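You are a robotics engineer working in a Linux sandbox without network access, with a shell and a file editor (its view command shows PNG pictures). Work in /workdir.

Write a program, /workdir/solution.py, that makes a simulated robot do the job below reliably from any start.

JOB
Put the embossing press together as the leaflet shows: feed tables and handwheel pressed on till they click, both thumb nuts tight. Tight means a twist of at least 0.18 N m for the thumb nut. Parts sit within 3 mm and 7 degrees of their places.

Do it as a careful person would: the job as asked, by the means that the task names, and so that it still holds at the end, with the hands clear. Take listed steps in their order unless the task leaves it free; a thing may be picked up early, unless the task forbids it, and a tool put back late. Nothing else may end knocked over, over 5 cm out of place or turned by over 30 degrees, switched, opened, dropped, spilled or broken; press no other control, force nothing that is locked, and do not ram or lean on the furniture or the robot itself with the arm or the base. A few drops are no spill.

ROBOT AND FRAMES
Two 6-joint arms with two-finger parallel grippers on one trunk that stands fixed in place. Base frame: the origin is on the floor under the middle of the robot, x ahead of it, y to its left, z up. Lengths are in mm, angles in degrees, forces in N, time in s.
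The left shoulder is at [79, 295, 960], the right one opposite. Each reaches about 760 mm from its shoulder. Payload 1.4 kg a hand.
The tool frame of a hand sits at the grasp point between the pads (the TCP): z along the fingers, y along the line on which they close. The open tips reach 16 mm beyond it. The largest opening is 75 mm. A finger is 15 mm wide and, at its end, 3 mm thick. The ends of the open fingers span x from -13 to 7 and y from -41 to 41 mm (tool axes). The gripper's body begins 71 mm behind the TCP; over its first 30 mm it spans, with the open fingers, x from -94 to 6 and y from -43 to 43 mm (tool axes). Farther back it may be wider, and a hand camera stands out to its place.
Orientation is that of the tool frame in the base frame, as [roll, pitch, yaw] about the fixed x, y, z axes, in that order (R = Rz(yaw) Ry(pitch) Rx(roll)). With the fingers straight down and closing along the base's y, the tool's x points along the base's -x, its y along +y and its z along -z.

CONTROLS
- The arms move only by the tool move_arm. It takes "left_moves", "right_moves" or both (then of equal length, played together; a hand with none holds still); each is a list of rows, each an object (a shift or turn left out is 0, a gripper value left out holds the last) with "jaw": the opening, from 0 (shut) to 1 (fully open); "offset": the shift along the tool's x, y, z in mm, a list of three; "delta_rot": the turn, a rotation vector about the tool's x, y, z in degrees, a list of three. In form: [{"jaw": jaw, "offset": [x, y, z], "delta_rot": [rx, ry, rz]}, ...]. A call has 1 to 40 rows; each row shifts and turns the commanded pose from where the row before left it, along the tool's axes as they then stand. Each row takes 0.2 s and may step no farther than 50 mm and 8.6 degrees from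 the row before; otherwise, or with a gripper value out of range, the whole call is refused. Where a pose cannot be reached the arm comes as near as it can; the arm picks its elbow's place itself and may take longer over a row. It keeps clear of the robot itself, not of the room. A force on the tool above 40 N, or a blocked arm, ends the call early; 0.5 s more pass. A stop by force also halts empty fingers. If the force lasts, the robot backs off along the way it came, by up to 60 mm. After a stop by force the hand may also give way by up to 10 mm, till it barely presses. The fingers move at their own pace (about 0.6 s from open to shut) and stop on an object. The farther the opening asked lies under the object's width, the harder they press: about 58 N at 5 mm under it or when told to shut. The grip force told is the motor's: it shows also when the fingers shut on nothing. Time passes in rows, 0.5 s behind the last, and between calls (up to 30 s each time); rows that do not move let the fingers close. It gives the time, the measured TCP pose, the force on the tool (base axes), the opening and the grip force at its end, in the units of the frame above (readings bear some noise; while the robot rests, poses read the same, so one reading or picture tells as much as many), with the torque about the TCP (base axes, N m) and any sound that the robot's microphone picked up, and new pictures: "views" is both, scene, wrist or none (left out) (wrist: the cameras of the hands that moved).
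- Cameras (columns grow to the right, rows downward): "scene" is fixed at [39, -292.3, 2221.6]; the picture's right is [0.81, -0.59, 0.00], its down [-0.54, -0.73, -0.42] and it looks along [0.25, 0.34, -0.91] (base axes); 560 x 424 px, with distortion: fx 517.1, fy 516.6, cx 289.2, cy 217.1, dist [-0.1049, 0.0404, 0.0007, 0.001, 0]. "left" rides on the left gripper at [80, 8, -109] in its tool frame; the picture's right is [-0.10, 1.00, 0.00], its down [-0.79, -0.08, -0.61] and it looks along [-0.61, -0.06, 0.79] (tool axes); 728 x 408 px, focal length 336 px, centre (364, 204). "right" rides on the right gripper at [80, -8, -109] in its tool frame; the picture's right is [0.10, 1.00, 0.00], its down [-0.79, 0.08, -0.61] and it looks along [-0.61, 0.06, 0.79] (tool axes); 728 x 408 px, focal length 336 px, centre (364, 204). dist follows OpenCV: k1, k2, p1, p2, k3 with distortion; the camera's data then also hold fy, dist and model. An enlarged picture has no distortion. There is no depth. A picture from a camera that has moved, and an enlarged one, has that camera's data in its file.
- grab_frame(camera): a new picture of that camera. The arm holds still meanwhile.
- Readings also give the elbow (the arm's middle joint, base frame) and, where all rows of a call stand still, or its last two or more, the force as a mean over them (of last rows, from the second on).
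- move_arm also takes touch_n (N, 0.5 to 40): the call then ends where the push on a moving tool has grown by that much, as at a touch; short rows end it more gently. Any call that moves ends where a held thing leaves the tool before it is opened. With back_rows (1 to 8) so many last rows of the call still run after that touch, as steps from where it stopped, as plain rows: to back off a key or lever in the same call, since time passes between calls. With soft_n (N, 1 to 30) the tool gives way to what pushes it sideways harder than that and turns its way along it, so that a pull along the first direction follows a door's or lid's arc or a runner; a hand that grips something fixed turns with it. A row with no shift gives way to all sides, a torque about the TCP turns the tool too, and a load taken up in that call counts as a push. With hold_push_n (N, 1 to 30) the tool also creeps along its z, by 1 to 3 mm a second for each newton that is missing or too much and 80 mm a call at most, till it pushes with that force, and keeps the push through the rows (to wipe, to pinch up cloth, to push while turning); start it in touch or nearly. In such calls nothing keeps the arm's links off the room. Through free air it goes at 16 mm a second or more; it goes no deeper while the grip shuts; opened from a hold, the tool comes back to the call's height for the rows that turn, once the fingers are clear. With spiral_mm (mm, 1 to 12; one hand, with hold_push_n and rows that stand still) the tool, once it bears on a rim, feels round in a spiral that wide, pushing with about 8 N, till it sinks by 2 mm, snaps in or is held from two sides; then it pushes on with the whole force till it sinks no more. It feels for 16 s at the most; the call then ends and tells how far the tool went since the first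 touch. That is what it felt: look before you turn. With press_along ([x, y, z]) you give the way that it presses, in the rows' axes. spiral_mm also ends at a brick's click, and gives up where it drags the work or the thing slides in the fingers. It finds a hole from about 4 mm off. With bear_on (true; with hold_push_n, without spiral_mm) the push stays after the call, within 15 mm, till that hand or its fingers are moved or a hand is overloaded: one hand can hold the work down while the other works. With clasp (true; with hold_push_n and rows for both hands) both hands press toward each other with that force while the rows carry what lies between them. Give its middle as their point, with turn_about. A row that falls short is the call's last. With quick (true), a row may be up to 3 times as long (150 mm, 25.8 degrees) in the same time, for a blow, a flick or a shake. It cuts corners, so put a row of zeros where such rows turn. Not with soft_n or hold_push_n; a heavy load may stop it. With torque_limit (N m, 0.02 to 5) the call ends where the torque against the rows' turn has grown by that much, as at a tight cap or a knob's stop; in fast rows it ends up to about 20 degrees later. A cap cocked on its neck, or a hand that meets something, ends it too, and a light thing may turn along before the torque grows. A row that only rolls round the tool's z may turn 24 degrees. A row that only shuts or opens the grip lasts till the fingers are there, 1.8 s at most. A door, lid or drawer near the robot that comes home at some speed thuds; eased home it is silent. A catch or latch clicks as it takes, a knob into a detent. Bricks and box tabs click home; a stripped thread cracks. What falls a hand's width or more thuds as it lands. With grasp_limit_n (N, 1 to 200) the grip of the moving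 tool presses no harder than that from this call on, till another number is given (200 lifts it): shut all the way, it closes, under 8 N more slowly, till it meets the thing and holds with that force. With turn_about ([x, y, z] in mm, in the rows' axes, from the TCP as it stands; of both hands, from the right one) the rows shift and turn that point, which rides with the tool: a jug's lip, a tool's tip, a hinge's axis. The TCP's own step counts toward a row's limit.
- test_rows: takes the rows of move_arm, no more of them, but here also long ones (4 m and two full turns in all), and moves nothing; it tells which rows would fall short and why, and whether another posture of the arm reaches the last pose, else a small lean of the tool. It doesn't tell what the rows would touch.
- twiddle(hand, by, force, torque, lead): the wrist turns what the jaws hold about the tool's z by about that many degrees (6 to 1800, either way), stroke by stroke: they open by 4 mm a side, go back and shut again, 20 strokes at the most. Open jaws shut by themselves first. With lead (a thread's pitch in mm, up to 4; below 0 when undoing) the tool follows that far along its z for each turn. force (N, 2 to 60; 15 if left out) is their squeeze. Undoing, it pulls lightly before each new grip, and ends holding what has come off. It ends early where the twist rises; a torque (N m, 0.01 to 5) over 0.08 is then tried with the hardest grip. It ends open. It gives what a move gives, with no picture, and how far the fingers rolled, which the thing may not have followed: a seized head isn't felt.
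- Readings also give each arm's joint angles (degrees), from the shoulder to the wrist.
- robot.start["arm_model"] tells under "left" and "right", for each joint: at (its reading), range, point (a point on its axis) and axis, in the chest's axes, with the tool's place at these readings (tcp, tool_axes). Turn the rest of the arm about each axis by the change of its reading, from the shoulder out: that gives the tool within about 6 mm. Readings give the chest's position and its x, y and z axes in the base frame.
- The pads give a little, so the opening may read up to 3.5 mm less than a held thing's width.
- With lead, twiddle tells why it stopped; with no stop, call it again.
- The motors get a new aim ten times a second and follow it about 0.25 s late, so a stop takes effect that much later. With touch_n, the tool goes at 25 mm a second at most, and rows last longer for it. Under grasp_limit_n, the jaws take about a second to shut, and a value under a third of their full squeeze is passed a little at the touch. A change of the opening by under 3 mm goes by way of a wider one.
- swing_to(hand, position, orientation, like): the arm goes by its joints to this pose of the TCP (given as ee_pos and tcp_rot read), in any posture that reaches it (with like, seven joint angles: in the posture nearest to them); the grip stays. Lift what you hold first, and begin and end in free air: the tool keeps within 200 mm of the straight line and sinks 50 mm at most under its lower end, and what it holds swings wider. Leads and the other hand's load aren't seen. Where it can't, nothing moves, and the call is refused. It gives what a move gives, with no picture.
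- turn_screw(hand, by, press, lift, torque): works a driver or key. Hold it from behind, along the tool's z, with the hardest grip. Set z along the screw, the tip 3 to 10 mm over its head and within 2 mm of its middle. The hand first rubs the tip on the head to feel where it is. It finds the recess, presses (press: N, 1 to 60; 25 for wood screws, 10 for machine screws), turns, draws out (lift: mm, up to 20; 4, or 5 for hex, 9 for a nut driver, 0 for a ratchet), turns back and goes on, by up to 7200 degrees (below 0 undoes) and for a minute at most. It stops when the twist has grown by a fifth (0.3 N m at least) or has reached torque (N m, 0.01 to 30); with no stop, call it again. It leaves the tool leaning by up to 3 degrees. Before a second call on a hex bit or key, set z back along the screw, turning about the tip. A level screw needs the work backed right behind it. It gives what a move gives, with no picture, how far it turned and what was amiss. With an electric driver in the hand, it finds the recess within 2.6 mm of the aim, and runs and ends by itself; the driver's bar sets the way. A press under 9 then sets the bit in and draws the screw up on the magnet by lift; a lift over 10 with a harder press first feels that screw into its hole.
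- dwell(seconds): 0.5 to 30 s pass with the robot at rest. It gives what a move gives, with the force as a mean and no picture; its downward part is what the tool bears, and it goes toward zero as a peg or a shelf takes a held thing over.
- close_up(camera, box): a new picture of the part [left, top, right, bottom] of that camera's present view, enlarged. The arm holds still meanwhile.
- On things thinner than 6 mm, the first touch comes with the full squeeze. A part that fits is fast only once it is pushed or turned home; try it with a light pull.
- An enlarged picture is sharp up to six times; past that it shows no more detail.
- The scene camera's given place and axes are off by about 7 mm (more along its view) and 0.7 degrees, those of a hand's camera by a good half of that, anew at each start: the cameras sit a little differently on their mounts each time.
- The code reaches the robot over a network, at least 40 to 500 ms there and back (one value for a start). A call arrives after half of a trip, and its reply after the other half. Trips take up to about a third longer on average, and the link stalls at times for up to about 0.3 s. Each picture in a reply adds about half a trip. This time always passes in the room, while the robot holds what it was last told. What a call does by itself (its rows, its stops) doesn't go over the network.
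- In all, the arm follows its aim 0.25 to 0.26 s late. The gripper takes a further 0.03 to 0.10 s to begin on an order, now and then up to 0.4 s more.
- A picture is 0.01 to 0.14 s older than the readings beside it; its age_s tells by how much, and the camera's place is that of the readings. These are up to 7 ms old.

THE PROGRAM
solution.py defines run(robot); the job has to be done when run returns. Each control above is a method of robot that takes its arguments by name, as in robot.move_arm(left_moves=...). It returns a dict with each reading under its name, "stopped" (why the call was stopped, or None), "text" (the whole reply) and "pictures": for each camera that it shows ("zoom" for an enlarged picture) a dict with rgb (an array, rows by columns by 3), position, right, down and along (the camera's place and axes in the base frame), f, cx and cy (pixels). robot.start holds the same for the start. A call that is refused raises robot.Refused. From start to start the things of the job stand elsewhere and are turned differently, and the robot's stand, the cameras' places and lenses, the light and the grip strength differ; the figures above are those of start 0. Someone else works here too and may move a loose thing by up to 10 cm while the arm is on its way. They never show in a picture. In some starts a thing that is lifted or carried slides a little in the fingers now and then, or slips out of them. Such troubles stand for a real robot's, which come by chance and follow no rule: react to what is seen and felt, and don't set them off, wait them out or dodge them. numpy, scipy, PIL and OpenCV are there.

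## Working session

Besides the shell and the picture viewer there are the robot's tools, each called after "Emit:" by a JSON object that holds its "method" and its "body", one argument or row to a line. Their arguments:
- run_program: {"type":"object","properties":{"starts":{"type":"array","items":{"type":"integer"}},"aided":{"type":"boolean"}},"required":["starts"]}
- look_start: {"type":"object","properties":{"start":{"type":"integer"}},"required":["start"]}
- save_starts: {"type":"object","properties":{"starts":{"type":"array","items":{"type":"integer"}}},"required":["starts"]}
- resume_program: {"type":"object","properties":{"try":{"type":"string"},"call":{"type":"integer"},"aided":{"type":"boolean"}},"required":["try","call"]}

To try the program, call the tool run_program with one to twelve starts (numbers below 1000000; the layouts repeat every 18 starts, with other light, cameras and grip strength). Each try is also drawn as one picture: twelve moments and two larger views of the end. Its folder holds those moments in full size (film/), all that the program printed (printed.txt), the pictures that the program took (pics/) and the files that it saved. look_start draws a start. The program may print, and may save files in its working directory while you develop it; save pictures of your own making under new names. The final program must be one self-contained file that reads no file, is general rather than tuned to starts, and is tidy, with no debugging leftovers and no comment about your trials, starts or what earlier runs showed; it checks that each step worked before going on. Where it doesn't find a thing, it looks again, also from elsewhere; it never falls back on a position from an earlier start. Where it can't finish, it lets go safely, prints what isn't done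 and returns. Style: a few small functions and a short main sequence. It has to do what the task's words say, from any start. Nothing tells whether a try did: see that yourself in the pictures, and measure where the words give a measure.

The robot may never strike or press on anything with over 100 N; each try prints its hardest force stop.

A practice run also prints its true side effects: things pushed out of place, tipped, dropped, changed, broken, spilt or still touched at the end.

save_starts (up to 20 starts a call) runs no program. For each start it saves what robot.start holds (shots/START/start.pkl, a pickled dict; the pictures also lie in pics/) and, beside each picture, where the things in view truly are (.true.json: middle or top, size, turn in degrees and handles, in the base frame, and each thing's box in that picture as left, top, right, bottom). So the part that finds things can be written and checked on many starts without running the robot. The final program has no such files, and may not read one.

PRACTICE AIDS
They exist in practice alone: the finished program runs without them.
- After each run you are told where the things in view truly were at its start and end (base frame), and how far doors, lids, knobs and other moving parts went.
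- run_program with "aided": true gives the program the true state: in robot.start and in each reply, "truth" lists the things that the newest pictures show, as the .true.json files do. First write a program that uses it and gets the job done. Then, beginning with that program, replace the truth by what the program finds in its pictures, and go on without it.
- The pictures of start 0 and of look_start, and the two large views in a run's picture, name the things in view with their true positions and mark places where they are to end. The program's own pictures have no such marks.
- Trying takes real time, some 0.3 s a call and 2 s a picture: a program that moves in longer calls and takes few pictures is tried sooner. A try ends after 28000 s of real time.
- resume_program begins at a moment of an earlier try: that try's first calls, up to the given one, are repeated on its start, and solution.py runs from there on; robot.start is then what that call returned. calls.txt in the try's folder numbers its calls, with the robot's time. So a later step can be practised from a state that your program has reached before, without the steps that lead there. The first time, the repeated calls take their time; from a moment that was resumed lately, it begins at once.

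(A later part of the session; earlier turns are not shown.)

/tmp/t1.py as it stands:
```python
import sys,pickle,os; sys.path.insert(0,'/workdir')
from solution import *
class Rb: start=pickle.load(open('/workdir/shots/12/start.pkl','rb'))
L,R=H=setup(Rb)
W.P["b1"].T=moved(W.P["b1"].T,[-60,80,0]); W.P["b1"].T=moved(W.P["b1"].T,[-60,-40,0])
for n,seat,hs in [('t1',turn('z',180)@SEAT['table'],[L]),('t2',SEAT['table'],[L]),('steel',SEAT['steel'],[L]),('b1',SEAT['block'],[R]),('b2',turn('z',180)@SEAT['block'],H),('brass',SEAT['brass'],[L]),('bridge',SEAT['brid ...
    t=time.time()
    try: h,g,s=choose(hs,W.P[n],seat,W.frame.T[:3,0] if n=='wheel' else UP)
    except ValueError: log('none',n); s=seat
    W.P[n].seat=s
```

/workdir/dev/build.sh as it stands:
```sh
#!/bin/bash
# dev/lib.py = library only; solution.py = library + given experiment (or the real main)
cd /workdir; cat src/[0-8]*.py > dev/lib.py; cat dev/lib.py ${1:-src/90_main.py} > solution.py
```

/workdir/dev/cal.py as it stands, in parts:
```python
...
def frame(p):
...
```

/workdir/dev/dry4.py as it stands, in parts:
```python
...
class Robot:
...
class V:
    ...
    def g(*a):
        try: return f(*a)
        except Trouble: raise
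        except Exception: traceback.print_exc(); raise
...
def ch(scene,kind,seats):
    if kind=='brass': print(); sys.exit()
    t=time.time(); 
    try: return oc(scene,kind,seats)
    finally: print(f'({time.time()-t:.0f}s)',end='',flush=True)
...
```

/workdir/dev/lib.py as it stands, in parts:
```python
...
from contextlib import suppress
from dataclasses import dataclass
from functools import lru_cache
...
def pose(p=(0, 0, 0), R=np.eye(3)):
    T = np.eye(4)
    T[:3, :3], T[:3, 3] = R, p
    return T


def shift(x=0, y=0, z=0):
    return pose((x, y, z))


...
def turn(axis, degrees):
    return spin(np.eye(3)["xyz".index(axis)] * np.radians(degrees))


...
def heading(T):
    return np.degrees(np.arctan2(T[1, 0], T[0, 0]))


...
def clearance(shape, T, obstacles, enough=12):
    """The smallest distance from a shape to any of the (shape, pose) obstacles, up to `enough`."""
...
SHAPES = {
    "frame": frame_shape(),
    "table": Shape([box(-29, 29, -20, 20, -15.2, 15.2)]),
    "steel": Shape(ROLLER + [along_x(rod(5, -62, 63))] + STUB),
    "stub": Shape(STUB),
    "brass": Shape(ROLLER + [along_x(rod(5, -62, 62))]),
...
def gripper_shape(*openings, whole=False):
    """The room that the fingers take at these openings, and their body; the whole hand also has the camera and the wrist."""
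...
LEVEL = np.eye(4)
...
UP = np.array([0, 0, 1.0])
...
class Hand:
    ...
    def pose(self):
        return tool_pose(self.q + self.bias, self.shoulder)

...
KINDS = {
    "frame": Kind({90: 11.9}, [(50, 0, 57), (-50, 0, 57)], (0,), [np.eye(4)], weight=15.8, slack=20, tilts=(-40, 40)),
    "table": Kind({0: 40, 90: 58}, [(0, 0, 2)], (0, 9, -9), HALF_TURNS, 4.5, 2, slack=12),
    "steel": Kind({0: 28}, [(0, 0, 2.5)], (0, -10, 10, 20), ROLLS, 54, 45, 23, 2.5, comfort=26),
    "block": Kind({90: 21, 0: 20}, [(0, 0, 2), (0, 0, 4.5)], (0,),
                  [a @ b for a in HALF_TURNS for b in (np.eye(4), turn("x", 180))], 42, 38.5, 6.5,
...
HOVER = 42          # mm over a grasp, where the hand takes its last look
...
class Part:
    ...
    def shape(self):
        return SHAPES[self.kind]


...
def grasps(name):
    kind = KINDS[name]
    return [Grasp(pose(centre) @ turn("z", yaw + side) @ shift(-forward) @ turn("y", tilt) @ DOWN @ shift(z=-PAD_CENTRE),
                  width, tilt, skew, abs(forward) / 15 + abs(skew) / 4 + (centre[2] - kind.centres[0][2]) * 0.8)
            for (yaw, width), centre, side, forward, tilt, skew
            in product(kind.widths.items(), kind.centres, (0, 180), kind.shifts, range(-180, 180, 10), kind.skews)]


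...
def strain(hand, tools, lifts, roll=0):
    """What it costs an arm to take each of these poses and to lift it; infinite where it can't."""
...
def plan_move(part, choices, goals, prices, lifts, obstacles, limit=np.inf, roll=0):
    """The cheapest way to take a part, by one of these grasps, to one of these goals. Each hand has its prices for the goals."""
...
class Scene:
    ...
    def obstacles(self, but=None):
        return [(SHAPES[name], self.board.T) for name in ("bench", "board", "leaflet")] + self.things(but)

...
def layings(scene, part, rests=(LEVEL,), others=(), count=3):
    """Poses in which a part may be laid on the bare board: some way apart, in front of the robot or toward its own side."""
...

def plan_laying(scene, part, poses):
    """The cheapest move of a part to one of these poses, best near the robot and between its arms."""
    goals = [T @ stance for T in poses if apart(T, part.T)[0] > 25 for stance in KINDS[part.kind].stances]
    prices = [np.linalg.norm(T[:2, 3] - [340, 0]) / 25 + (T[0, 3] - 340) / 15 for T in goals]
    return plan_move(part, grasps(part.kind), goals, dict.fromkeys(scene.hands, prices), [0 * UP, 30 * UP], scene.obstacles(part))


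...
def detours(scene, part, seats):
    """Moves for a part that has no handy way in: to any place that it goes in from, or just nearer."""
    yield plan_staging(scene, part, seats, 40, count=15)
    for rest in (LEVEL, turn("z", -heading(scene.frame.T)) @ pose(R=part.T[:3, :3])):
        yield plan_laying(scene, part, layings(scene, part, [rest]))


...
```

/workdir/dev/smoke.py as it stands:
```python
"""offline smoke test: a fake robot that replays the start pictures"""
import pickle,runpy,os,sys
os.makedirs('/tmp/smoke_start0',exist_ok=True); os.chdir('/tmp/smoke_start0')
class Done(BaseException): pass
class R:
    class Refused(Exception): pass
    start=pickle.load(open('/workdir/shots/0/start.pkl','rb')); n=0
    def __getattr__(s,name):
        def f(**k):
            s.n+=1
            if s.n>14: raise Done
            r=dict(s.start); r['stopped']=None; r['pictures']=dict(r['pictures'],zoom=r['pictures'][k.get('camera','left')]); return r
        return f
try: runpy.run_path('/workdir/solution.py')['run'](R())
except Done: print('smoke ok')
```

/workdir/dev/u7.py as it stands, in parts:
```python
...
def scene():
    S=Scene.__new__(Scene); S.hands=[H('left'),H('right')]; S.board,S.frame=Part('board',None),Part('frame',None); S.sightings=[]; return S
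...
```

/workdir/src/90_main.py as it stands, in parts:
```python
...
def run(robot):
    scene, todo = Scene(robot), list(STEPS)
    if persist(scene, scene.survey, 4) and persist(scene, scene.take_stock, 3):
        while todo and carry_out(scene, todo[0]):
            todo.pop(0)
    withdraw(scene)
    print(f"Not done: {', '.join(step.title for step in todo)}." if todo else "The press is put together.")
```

View /tmp/a.png

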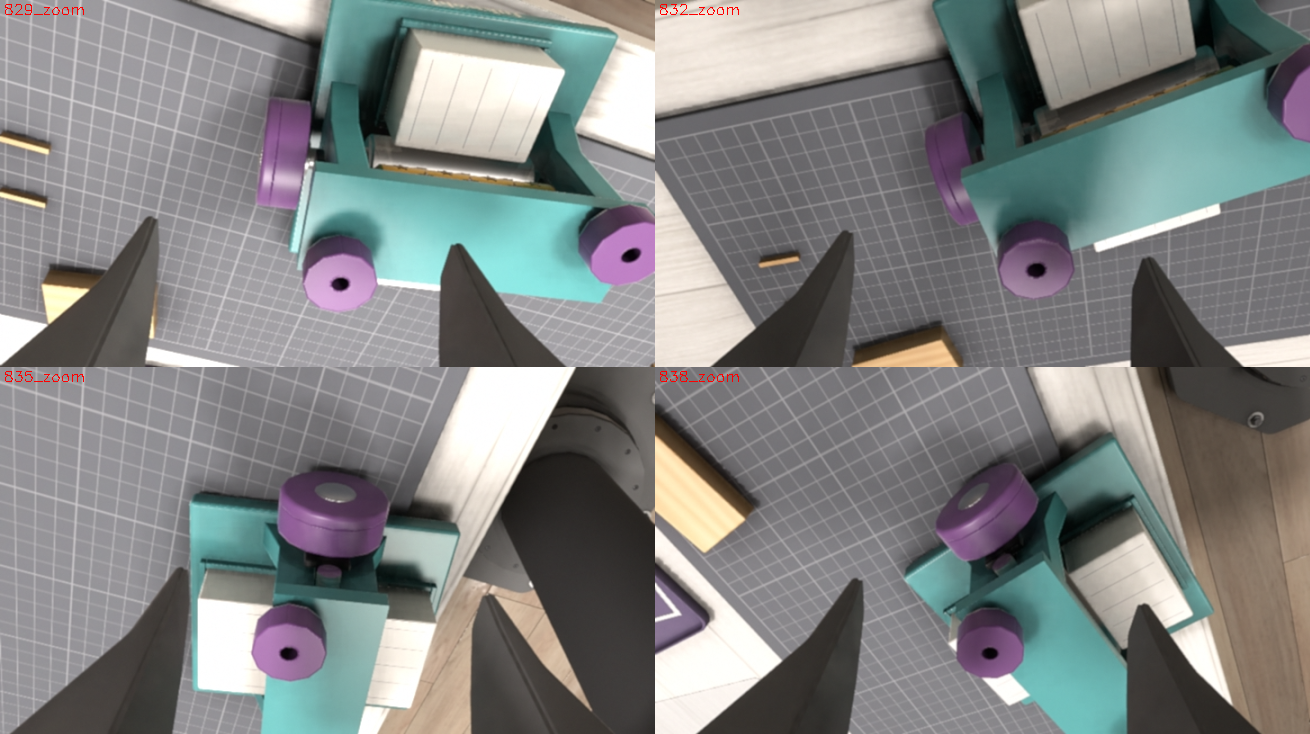

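```bash
cd /workdir; cat > /tmp/ends.py <<'EOF'
import numpy as np
E={305:((353,-61,814,-77),dict(steel=[(355,-68,798)],brass=[(353,-61,827)],block=[(364,-110,812),(342,-12,812)],bridge=[(353,-62,843)],table=[(317,-69,796),(389,-53,796)],nut=[(377,-107,861),(329,-15,861)],wheel=[(370,-134,798)])),
306:((375,63,814,-75),dict(steel=[(378,55,798)],brass=[(375,63,827)],bridge=[(376,63,843)],table=[(411,73,796),(340,53,796)],nut=[(401,18,861),(349,108,861)],wheel=[(396,-9,798)])),
307:((405,0,814,120),dict(steel=[(401,6,798)],brass=[(406,0,827)],block=[(380,43,812),(431,-44,812)],bridge=[(405,0,843)],table=[(373,-19,796),(437,18,796)],nut=[(442,-37,861),(369,36,861)],wheel=[(368,64,798)])),
308:((473,-84,814,-76),dict(steel=[(475,-91,798)],brass=[(473,-83,827)],bridge=[(474,-85,843)],table=[(437,-93,796),(509,-75,796)],nut=[(498,-129,861),(448,-39,861)],wheel=[(491,-156,798)])),
309:((411,-103,813,-80),dict(steel=[(413,-110,797)],brass=[(410,-102,825)],block=[(420,-152,811),(403,-53,811)],bridge=[(410,-104,842)],table=[(375,-109,793),(448,-96,796)],nut=[(388,-56,859),(432,-150,860)],wheel=[(424,-176,797)])),
310:((425,-21,814,-76),dict(steel=[(426,-28,798)],brass=[(425,-20,827)],block=[(437,-70,812),(413,28,812)],bridge=[(425,-20,843)],table=[(389,-30,796),(461,-12,796)],nut=[(400,24,861),(450,-66,861)],wheel=[(442,-93,798)])),
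311:((348,56,814,119),dict(steel=[(344,62,798)],brass=[(347,56,827)],block=[(323,99,812)],bridge=[(348,55,843)],table=[(380,74,796),(315,37,796)],nut=[(311,93,861),(384,19,861)],wheel=[(311,120,798)])),
312:((384,5,814,-60),dict(steel=[(388,-1,798)],brass=[(383,6,827)],block=[(409,-39,812),(359,49,812)],bridge=[(384,5,843)],table=[(416,24,796),(352,-13,796)],nut=[(348,42,861),(421,-31,861)],wheel=[(421,-59,798)])),
313:((386,22,814,123),dict(steel=[(381,28,798)],brass=[(386,22,827)],block=[(359,64,812),(414,-21,812)],bridge=[(386,21,843)],table=[(355,2,796),(417,42,796)],nut=[(424,-13,861),(347,56,861)],wheel=[(345,85,798)])),
314:((406,-4,814,-44),dict(steel=[(411,-10,798)],brass=[(405,-3,827)],block=[(370,31,812)],bridge=[(406,-5,843)],table=[(432,22,796),(380,-31,796)],nut=[(361,21,861),(451,-30,861)],wheel=[(459,-57,798)])),
315:((449,-87,814,-76),dict(steel=[(451,-94,798)],brass=[(449,-86,827)],block=[(460,-135,812)],bridge=[(449,-86,843)],table=[(485,-78,796),(413,-96,796)],nut=[(474,-132,861),(424,-42,861)],wheel=[(467,-159,798)])),
316:((370,-37,814,119),dict(steel=[(366,-31,798)],brass=[(370,-36,826)],block=[(346,7,812),(395,-82,812)],bridge=[(370,-38,843)],table=[(402,-20,796),(338,-55,796)],nut=[(406,-75,861),(334,0,861)],wheel=[(334,27,798)]))}
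S=dict(steel=(7.5,0,-16),brass=(0,0,13),block=(50,0,-2),bridge=(0,0,29),table=(0,37.1,-18),nut=(50,13.5,47),wheel=(75,0,-16))
for s,(f,P) in E.items():
    a=np.radians(f[3]); R=np.array([[np.cos(a),np.sin(a),0],[-np.sin(a),np.cos(a),0],[0,0,1]])
    print(s,' '.join(f"{k}:{max(min(np.linalg.norm(R@(np.array(p)-f[:3])-np.array(S[k])*m) for m in ((1,1,1),(-1,-1,1))) for p in v):.1f}" for k,v in P.items()))
EOF
python3 /tmp/ends.py; cat src/50_plan.py | sed -n 44,200p
```

```text
305 steel:0.4 brass:0.0 block:0.4 bridge:1.0 table:0.4 nut:0.5 wheel:0.2
306 steel:1.3 brass:0.0 bridge:1.0 table:0.9 nut:0.2 wheel:1.6
307 steel:0.6 brass:1.0 block:1.2 bridge:0.0 table:0.6 nut:0.9 wheel:1.1
308 steel:0.3 brass:1.0 bridge:1.4 table:0.0 nut:0.3 wheel:0.8
309 steel:0.8 brass:1.7 block:1.0 bridge:1.4 table:2.1 nut:1.4 wheel:0.9
310 steel:0.9 brass:1.0 block:0.5 bridge:1.0 table:0.0 nut:0.3 wheel:1.4
311 steel:0.7 brass:1.0 block:1.1 bridge:1.0 table:1.2 nut:1.0 wheel:1.7
312 steel:0.6 brass:1.4 block:0.7 bridge:0.0 table:0.6 nut:0.8 wheel:1.1
313 steel:1.0 brass:0.0 block:1.3 bridge:1.0 table:0.2 nut:0.7 wheel:0.2
314 steel:0.9 brass:1.4 block:0.3 bridge:1.0 table:0.7 nut:1.0 wheel:1.3
315 steel:0.3 brass:1.0 block:1.2 bridge:1.0 table:0.0 nut:0.3 wheel:0.8
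316 steel:0.7 brass:1.4 block:1.5 bridge:1.0 table:1.1 nut:0.8 wheel:1.6

@dataclass(eq=False)
class Part:
    kind: str
    T: np.ndarray
    grip: np.ndarray = None     # its pose in the tool's axes while a hand holds it
    seat: np.ndarray = None     # its pose in the frame's axes once it is in
    laid: int = 0               # how often it has been laid down

    @property
    def shape(self):
        return SHAPES[self.kind]


@dataclass
class Grasp:
    T: np.ndarray       # the tool in the part's axes
    width: float
    tilt: float = 0
    skew: float = 0
    cost: float = 0

    @property
    def opening(self):
        return min(75, self.width + 14 + abs(self.skew) // 2)

    @property
    def take(self):
        """The tool in the part's axes before the fingers close."""
        return turn("z", self.skew) @ self.T


@dataclass
class Move:
    """Which hand takes a part how, from which pose to which."""
    cost: float = np.inf
    hand: Hand = None
    part: Part = None
    grasp: Grasp = None
    start: np.ndarray = None
    goal: np.ndarray = None
    seat: np.ndarray = None     # the goal in the frame's axes, if it is a seat


@lru_cache(None)
def grasps(name):
    kind = KINDS[name]
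    return [Grasp(pose(centre) @ turn("z", yaw + side) @ shift(-forward) @ turn("y", tilt) @ DOWN @ shift(z=-PAD_CENTRE),
                  width, tilt, skew, abs(forward) / 15 + abs(skew) / 4 + (centre[2] - kind.centres[0][2]) * 0.8)
            for (yaw, width), centre, side, forward, tilt, skew
            in product(kind.widths.items(), kind.centres, (0, 180), kind.shifts, range(-180, 180, 10), kind.skews)]


def working_grasps(name):
    low, high = KINDS[name].tilts
    return [grasp for grasp in grasps(name) if low <= grasp.tilt <= high and (name != "block" or grasp.width > 20)]


def stroke(hand, nut):
    """The longest run of tool poses, clockwise round a nut, that a hand reaches."""
    tools = np.array([nut @ turn("z", -yaw) @ TURNING_GRIP for yaw in np.arange(0, 720, 7.5)])
    runs = np.flatnonzero(np.diff(np.r_[False, hand.margin(tools) > 4, False])).reshape(-1, 2)
    return max((list(tools[first:last]) for first, last in runs), key=len, default=[])


def strain(hand, tools, lifts, roll=0):
    """What it costs an arm to take each of these poses and to lift it; infinite where it can't."""
    poses = np.array([pose(lift) @ tools for lift in lifts])
    margin, least = (hand.margin(poses, limits).min(0) for limits in (LIMITS, STRETCHED))
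    lean = np.degrees(np.arccos(-tools[..., 2, 2].clip(-1, 1)))
    cost = ((16 - margin).clip(min=0) / 8) ** 2 + (lean / 28) ** 2 + 3 * abs(tools[..., 2, 1])
    cost += ((hand.solve(tools)[..., 5] - roll) / (35 if roll else 150)) ** 2
    return np.where((least < 3) | (lean > 65), np.inf, cost)


def crowding(hand, poses, openings, obstacles):
    """What it costs a hand to pass these poses among the obstacles; infinite if it can't."""
    room = 7
    for T in poses:
        room = clearance(gripper_shape(*openings, whole=True), T, obstacles, room)
        if room < 0 or hand.meets_trunk(T):
            return np.inf
    return ((7 - room) / 2.5) ** 2 + 4 * max(0, 1.5 - room)


def roomiest(hand, tools, costs, limit, lifts, openings, obstacles):
    """Of these tool poses, the one that costs least with its crowding, if under the limit."""
    choice = np.inf, None
    for k in np.argsort(costs)[:12]:
        if costs[k] < min(limit, choice[0]):
            poses = [moved(tools[k], lift) for lift in lifts]
            poses.append(hand.raised(poses[-1], poses[-1][2, 3] + 45))
            choice = min(choice, (costs[k] + crowding(hand, poses, openings, obstacles), k), key=lambda c: c[0])
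    return choice


def plan_move(part, choices, goals, prices, lifts, obstacles, limit=np.inf, roll=0):
    """The cheapest way to take a part, by one of these grasps, to one of these goals. Each hand has its prices for the goals."""
    kind, goals, takeoff, options = KINDS[part.kind], np.reshape(goals, (-1, 4, 4)), [0 * UP, 18 * UP, HOVER * UP], []
    starts, tools = part.T @ np.array(kind.stances), np.array([grasp.T for grasp in choices])[:, None]
    for hand, price in prices.items() if len(goals) else ():
        picks = strain(hand, starts @ np.array([grasp.take for grasp in choices])[:, None], takeoff)
        usable = np.flatnonzero(picks.min(1) < limit)
        costs = strain(hand, goals @ tools[usable], lifts, roll) + price
        for twist in (-roll, -2 * roll) if roll else ():
            costs += 8 * (hand.margin(goals @ turn("z", -twist) @ tools[usable], STRETCHED) < 8)
        for k, there in zip(usable, costs):
            options.append((choices[k].cost + picks[k].min() + there.min(), hand, choices[k], picks[k], there))
    move = Move()
    for least, hand, grasp, here, there in sorted(options, key=lambda option: option[0]):
        spare = min(limit, move.cost) - grasp.cost
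        if least - grasp.cost >= spare:
            break
        b, goal = roomiest(hand, goals @ grasp.T, there, spare - here.min(), lifts,
                           (grasp.width, grasp.width + kind.slack), obstacles)
        if b < spare:
            a, start = roomiest(hand, starts @ grasp.take, here, spare - b, takeoff, (grasp.width, grasp.opening), obstacles)
            if a + b < spare:
                move = Move(grasp.cost + a + b, hand, part, grasp, starts[start], goals[goal])
    return move
```

```bash
cd /workdir; cat src/[0-9]*.py > dev/lib.py; cd dev; cat dry4.py
```

```text
"""offline: whole control flow on an ideal robot with stubbed vision and random troubles"""
import sys,traceback,numpy as np,lib
from lib import *
from t2 import layout
from t1 import load
s,chance=int(sys.argv[1]),float(sys.argv[2]); rng=np.random.default_rng(int(sys.argv[3]) if sys.argv[3:] else 0)
r,_=load(s); H,B,F,P=layout(s,np.random.default_rng(s)); SC=[]; want=[0]; ALL=list(P)
class Robot:
    class Refused(Exception): pass
    start=r.start; T={h.side:h.read for h in H}; w={'left':75,'right':75}; n=0; tq=0; slow=0
    def reply(s,text='',stopped=None):
        s.n+=1; d=dict(text=text,stopped=stopped)
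        for k,T in s.T.items(): d.update({k+'_ee_pos':T[:3,3],k+'_tcp_rot':Rotation.from_matrix(T[:3,:3]).as_euler('xyz',True),k+'_torque':[0,0,s.tq],k+'_grip_width':s.w[k],k+'_grasp_force':20*(s.w[k]==want[0])})
        return d
    def move_arm(s,**k):
        side='left' if 'left_moves' in k else 'right'; rows=k[side+'_moves']; assert 1<=len(rows)<=40; text=''; st=[f.name for f in traceback.extract_stack()]
        for row in rows:
            assert np.linalg.norm(row['offset'])<=50 and np.linalg.norm(row['delta_rot'])<=8.6
            s.T[side]=s.T[side]@pose(row['offset'],spin(np.radians(row['delta_rot']))[:3,:3])
            if 'jaw' in row: s.w[side]=row['jaw']*75 or want[0]
        h=[h for h in SC[0].hands if h.side==side][0]
        if 'press' in st: text='heard: a snap'
        if h.held and h.held.kind!='frame' and rng.random()<chance: s.w[side]=0; print('  (slip)',st[-4:-1])
        s.slow=s.slow+1 if 'tighten' in st else 0; s.tq=0.05*s.slow
        return s.reply(text,'force' if rng.random()<chance/2 else None)
    def swing_to(s,hand,position,orientation): s.T[hand]=pose(position,Rotation.from_euler('xyz',orientation,True).as_matrix()); return s.reply()
    def dwell(s,seconds): return s.reply()
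class V:
    pass
Hand.look=lambda self,*a:V(); Hand.give=lambda *a:np.zeros(6); lib.FRICTION=FRICTION*0
lib.locate=lambda v,shape,T,*a:Fit(T,.8*(rng.random()>chance),None,999); lib.merit=lambda *a:1; lib.recognise=lambda *a:Fit(np.eye(4))
lib.fit=lambda v,shape,T,*a,**k:Fit(moved(T,-UP*.5*(shape is SHAPES['nut'] and not k.get('expected') is not None and SC[0].job is not None and SC[0].job.level>.4)),.8,None,999)
off=shift(*rng.normal(0,8,2))
B,F=off@B,off@F
for p in P: p.T=off@p.T
def survey(self):
    for h in self.hands: h.bias=rng.normal(0,1,6)*[.7,.7,.7,2,2,2]
    self.board.T,self.frame.T,self.loose=B,F,list(P); self.rests=[(SHAPES['rest'],B@shift(75,-195))]; return True
def search(self,near=None):
    for p in ALL:
        if p not in self.loose+self.seated: p.T=HOME[p]; self.loose.append(p)
HOME={p:p.T for p in P}; Scene.survey,Scene.search=survey,search; Scene.find_press=lambda *a:True
oi=Scene.__init__; Scene.__init__=lambda self,r:(SC.append(self),oi(self,r))[1]
orf=lib.refind_press
def rp(scene,hand): orf(scene,hand); scene.frame.T=shift(*rng.normal(0,3,2))@scene.frame.T@turn('z',rng.normal(0,1.5))
lib.refind_press=rp
op=lib.pick
def pick(scene,m): want[0]=m.grasp.width; print(m.part.kind[:3]+'>'*(m.seat is None),end=' ',flush=True); return op(scene,m)
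lib.pick=pick
oh=Fitting.holds; Fitting.holds=lambda self:(oh(self),self.part.kind=='nut' and rng.random()<.7)[1]
def watch(f):
    def g(*a):
        try: return f(*a)
        except Trouble: raise
        except Exception: traceback.print_exc(); raise
    return g
for n in ('install','recover','position_frame','free_hand'): setattr(lib,n,watch(getattr(lib,n)))
import time,faulthandler
faulthandler.dump_traceback_later(100,exit=True)
oc=lib.choose
def ch(scene,kind,seats):
    if kind=='brass': print(); sys.exit()
    t=time.time(); 
    try: return oc(scene,kind,seats)
    finally: print(f'({time.time()-t:.0f}s)',end='',flush=True)
lib.choose=ch
R=Robot(); lib.run(R); print(R.n,[h.parked for h in SC[0].hands])
```

```bash
cd /workdir/dev; sed -e 's/^R=Robot(); lib.run.*//' -e 's/dump_traceback_later(100/dump_traceback_later(400/' dry4.py > dry5.py; cat >> dry5.py <<'EOF'
def ch2(scene,kind,seats):
    try: return ch(scene,kind,seats)
    except Lost as e:
        part=e.part; print('\nLOST',part.T.round(2)); kind=KINDS[part.kind]; G=grasps(part.kind); takeoff=[0*UP,18*UP,HOVER*UP]
        starts=part.T@np.array(kind.stances); hand=scene.hands[1]; print('bias',hand.bias.round(1))
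        tools=starts@np.array([g.take for g in G])[:,None]; picks=strain(hand,tools,takeoff); obs=scene.obstacles(part)
        names={id(v):k for k,v in SHAPES.items()}
        print('finite',np.isfinite(picks).sum())
        for i in np.argsort(picks.ravel())[:40]:
            k,j=divmod(i,picks.shape[1])
            if not np.isfinite(picks[k,j]): break
            T=tools[k,j]; g=G[k]
            print(f'{picks[k,j]:.1f} w{g.width} tilt{g.tilt} lean{np.degrees(np.arccos(-T[2,2])):.0f} yz{T[2,1]:.2f}',[(names.get(id(o[0])),round(c,1)) for o in obs if (c:=clearance(gripper_shape(g.width,g.opening,whole=True),T,[o],7))<3])
        sys.exit()
lib.choose=ch2
R=Robot(); lib.run(R)
EOF
timeout 400 python3 dry5.py 3 0 3
```

```text
nut> fra> (1s)tab (0s)tab fra> (0s)ste (1s)blo (40s)
LOST [[  -0.4    0.9    0.   568.3]
 [  -0.8   -0.3   -0.5 -369.4]
 [  -0.5   -0.2    0.9  770. ]
 [   0.     0.     0.     1. ]]
bias [-0.6  2.3  0.2 -0.7 -0.6 -1.3]
finite 48
2.4 w21 tilt160 lean28 yz0.46 [('bench', np.float64(-9.0)), ('board', np.float64(-1.0))]
2.4 w21 tilt160 lean28 yz0.46 [('bench', np.float64(-9.0)), ('board', np.float64(-1.0))]
2.4 w21 tilt160 lean28 yz0.46 [('bench', np.float64(-6.8)), ('board', np.float64(1.0))]
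2.4 w21 tilt160 lean28 yz0.46 [('bench', np.float64(-6.8)), ('board', np.float64(1.0))]
2.4 w21 tilt-20 lean28 yz0.46 [('bench', np.float64(-3.4))]
2.4 w21 tilt-20 lean28 yz0.46 [('bench', np.float64(-3.4))]
2.5 w21 tilt-20 lean28 yz0.46 [('bench', np.float64(-1.2))]
2.5 w21 tilt-20 lean28 yz0.46 [('bench', np.float64(-1.2))]
2.7 w21 tilt-30 lean32 yz0.46 [('bench', np.float64(-1.8))]
2.7 w21 tilt-30 lean32 yz0.46 [('bench', np.float64(-1.8))]
2.7 w21 tilt-30 lean32 yz0.46 [('bench', np.float64(-4.0))]
2.7 w21 tilt-30 lean32 yz0.46 [('bench', np.float64(-4.0))]
2.7 w21 tilt150 lean32 yz0.46 [('bench', np.float64(-7.5)), ('board', np.float64(0.6))]
2.7 w21 tilt150 lean32 yz0.46 [('bench', np.float64(-7.5)), ('board', np.float64(0.6))]
2.7 w21 tilt150 lean32 yz0.46 [('bench', np.float64(-9.6)), ('board', np.float64(-1.1))]
2.7 w21 tilt150 lean32 yz0.46 [('bench', np.float64(-9.6)), ('board', np.float64(-1.1))]
3.2 w21 tilt-40 lean38 yz0.46 [('bench', np.float64(-2.2))]
3.2 w21 tilt-40 lean38 yz0.46 [('bench', np.float64(-2.2))]
3.2 w21 tilt-40 lean38 yz0.46 [('bench', np.float64(-4.4))]
3.2 w21 tilt-40 lean38 yz0.46 [('bench', np.float64(-4.4))]
3.2 w21 tilt140 lean38 yz0.46 [('bench', np.float64(-7.9)), ('board', np.float64(0.5))]
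3.2 w21 tilt140 lean38 yz0.46 [('bench', np.float64(-7.9)), ('board', np.float64(0.5))]
3.2 w21 tilt140 lean38 yz0.46 [('bench', np.float64(-10.0)), ('board', np.float64(-1.7))]
3.2 w21 tilt140 lean38 yz0.46 [('bench', np.float64(-10.0)), ('board', np.float64(-1.7))]
4.0 w21 tilt-50 lean45 yz0.46 [('bench', np.float64(-2.5))]
4.0 w21 tilt-50 lean45 yz0.46 [('bench', np.float64(-2.5))]
4.0 w21 tilt-50 lean45 yz0.46 [('bench', np.float64(-4.6)), ('board', np.float64(2.9))]
4.0 w21 tilt-50 lean45 yz0.46 [('bench', np.float64(-4.6)), ('board', np.float64(2.9))]
4.0 w21 tilt130 lean45 yz0.46 [('bench', np.float64(-8.1)), ('board', np.float64(0.0))]
4.0 w21 tilt130 lean45 yz0.46 [('bench', np.float64(-8.1)), ('board', np.float64(0.0))]
4.0 w21 tilt130 lean45 yz0.46 [('bench', np.float64(-10.3)), ('board', np.float64(-2.1))]
4.0 w21 tilt130 lean45 yz0.46 [('bench', np.float64(-10.3)), ('board', np.float64(-2.1))]
5.0 w21 tilt-60 lean53 yz0.46 [('bench', np.float64(-2.6)), ('board', np.float64(-2.6))]
5.0 w21 tilt-60 lean53 yz0.46 [('bench', np.float64(-2.6)), ('board', np.float64(-2.6))]
5.0 w21 tilt-60 lean53 yz0.46 [('bench', np.float64(-4.8)), ('board', np.float64(-2.9))]
5.0 w21 tilt-60 lean53 yz0.46 [('bench', np.float64(-4.8)), ('board', np.float64(-2.9))]
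5.0 w21 tilt120 lean53 yz0.46 [('bench', np.float64(-8.2)), ('board', np.float64(-2.8))]
5.0 w21 tilt120 lean53 yz0.46 [('bench', np.float64(-8.2)), ('board', np.float64(-2.8))]
5.0 w21 tilt120 lean53 yz0.46 [('bench', np.float64(-10.4)), ('board', np.float64(-3.0))]
5.0 w21 tilt120 lean53 yz0.46 [('bench', np.float64(-10.4)), ('board', np.float64(-3.0))]
```

```bash
cd /workdir; cp -r src /tmp/src_027; head -22 src/10_geometry.py; cat > /tmp/ed1.py <<'EOF'
import sys; sys.path.insert(0,'/workdir/dev'); from ed import *
sub('''def plan_laying(scene, part, poses):
    """The cheapest move of a part to one of these poses, best near the robot and between its arms."""
''','''def plan_laying(scene, part, poses, shallower=0):
    """The cheapest move of a part to one of these poses, best near the robot and between its arms."""
    choices = [replace(grasp, T=grasp.T @ shift(z=-shallower)) for grasp in grasps(part.kind)]
''')
sub('''    prices = [np.linalg.norm(T[:2, 3] - [340, 0]) / 25 + (T[0, 3] - 340) / 15 for T in goals]
    return plan_move(part, grasps(part.kind), goals,''','''    prices = [np.linalg.norm(T[:2, 3] - [340, 0]) / 25 + (T[0, 3] - 340) / 15 for T in goals]
    return plan_move(part, choices, goals,''')
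sub('''to any place that it goes in from, or just nearer."""''','''to any place that it goes in from, or just nearer, at last by the very fingertips."""''')
sub('''    for rest in (LEVEL, turn("z", -heading(scene.frame.T)) @ pose(R=part.T[:3, :3])):
        yield plan_laying(scene, part, layings(scene, part, [rest]))''','''    for shallower, rest in product((0, 3.5), (LEVEL, turn("z", -heading(scene.frame.T)) @ pose(R=part.T[:3, :3]))):
        yield plan_laying(scene, part, layings(scene, part, [rest]), shallower)''')
sub('from dataclasses import dataclass','from dataclasses import dataclass, replace')
EOF
python3 /tmp/ed1.py; cat src/[0-9]*.py > dev/lib.py; cd dev; (timeout 300 python3 dry5.py 3 0 3 | cut -c1-200 | head -8) & (timeout 300 python3 dry.py 12 0.003 | tail -12 | cut -c1-300); wait
```

```text
"""Puts the embossing press together.

Every part is a union of convex solids. The solids serve twice: their edges are
fitted to the hand cameras' pictures, and they keep planned hand poses clear.
Poses are 4x4 matrices in the base frame, in mm; angles are in degrees.
"""
from contextlib import suppress
from dataclasses import dataclass
from functools import lru_cache
from itertools import chain, islice, product
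from typing import Callable

import cv2
import numpy as np
from scipy.optimize import least_squares
from scipy.spatial import ConvexHull
from scipy.spatial.transform import Rotation


# ---------------------------------------------------------------- poses and solids

def pose(p=(0, 0, 0), R=np.eye(3)):
fra> tab tab> tab ste blo blo bra bri Trouble: the right arm: force.
nut nut> nut whe The press is put together.
440 [True, True]
nut> fra> (1s)tab (0s)tab fra> (0s)ste (0s)blo (36s)blo> (0s)blo 
```

```bash
cd /workdir; bash dev/build.sh; python3 dev/smoke.py; diff /tmp/final_027.py solution.py; md5sum solution.py
```

```text
smoke ok
8c8
< from dataclasses import dataclass
---
> from dataclasses import dataclass, replace
1249c1249
< def plan_laying(scene, part, poses):
---
> def plan_laying(scene, part, poses, shallower=0):
1250a1251
>     choices = [replace(grasp, T=grasp.T @ shift(z=-shallower)) for grasp in grasps(part.kind)]
1253c1254
<     return plan_move(part, grasps(part.kind), goals, dict.fromkeys(scene.hands, prices), [0 * UP, 30 * UP], scene.obstacles(part))
---
>     return plan_move(part, choices, goals, dict.fromkeys(scene.hands, prices), [0 * UP, 30 * UP], scene.obstacles(part))
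1261c1262
<     """Moves for a part that has no handy way in: to any place that it goes in from, or just nearer."""
---
>     """Moves for a part that has no handy way in: to any place that it goes in from, or just nearer, at last by the very fingertips."""
1263,1264c1264,1265
<     for rest in (LEVEL, turn("z", -heading(scene.frame.T)) @ pose(R=part.T[:3, :3])):
<         yield plan_laying(scene, part, layings(scene, part, [rest]))
---
>     for shallower, rest in product((0, 3.5), (LEVEL, turn("z", -heading(scene.frame.T)) @ pose(R=part.T[:3, :3]))):
>         yield plan_laying(scene, part, layings(scene, part, [rest]), shallower)
59d94967b383ddac194aac3d4901c5bd  solution.py
```

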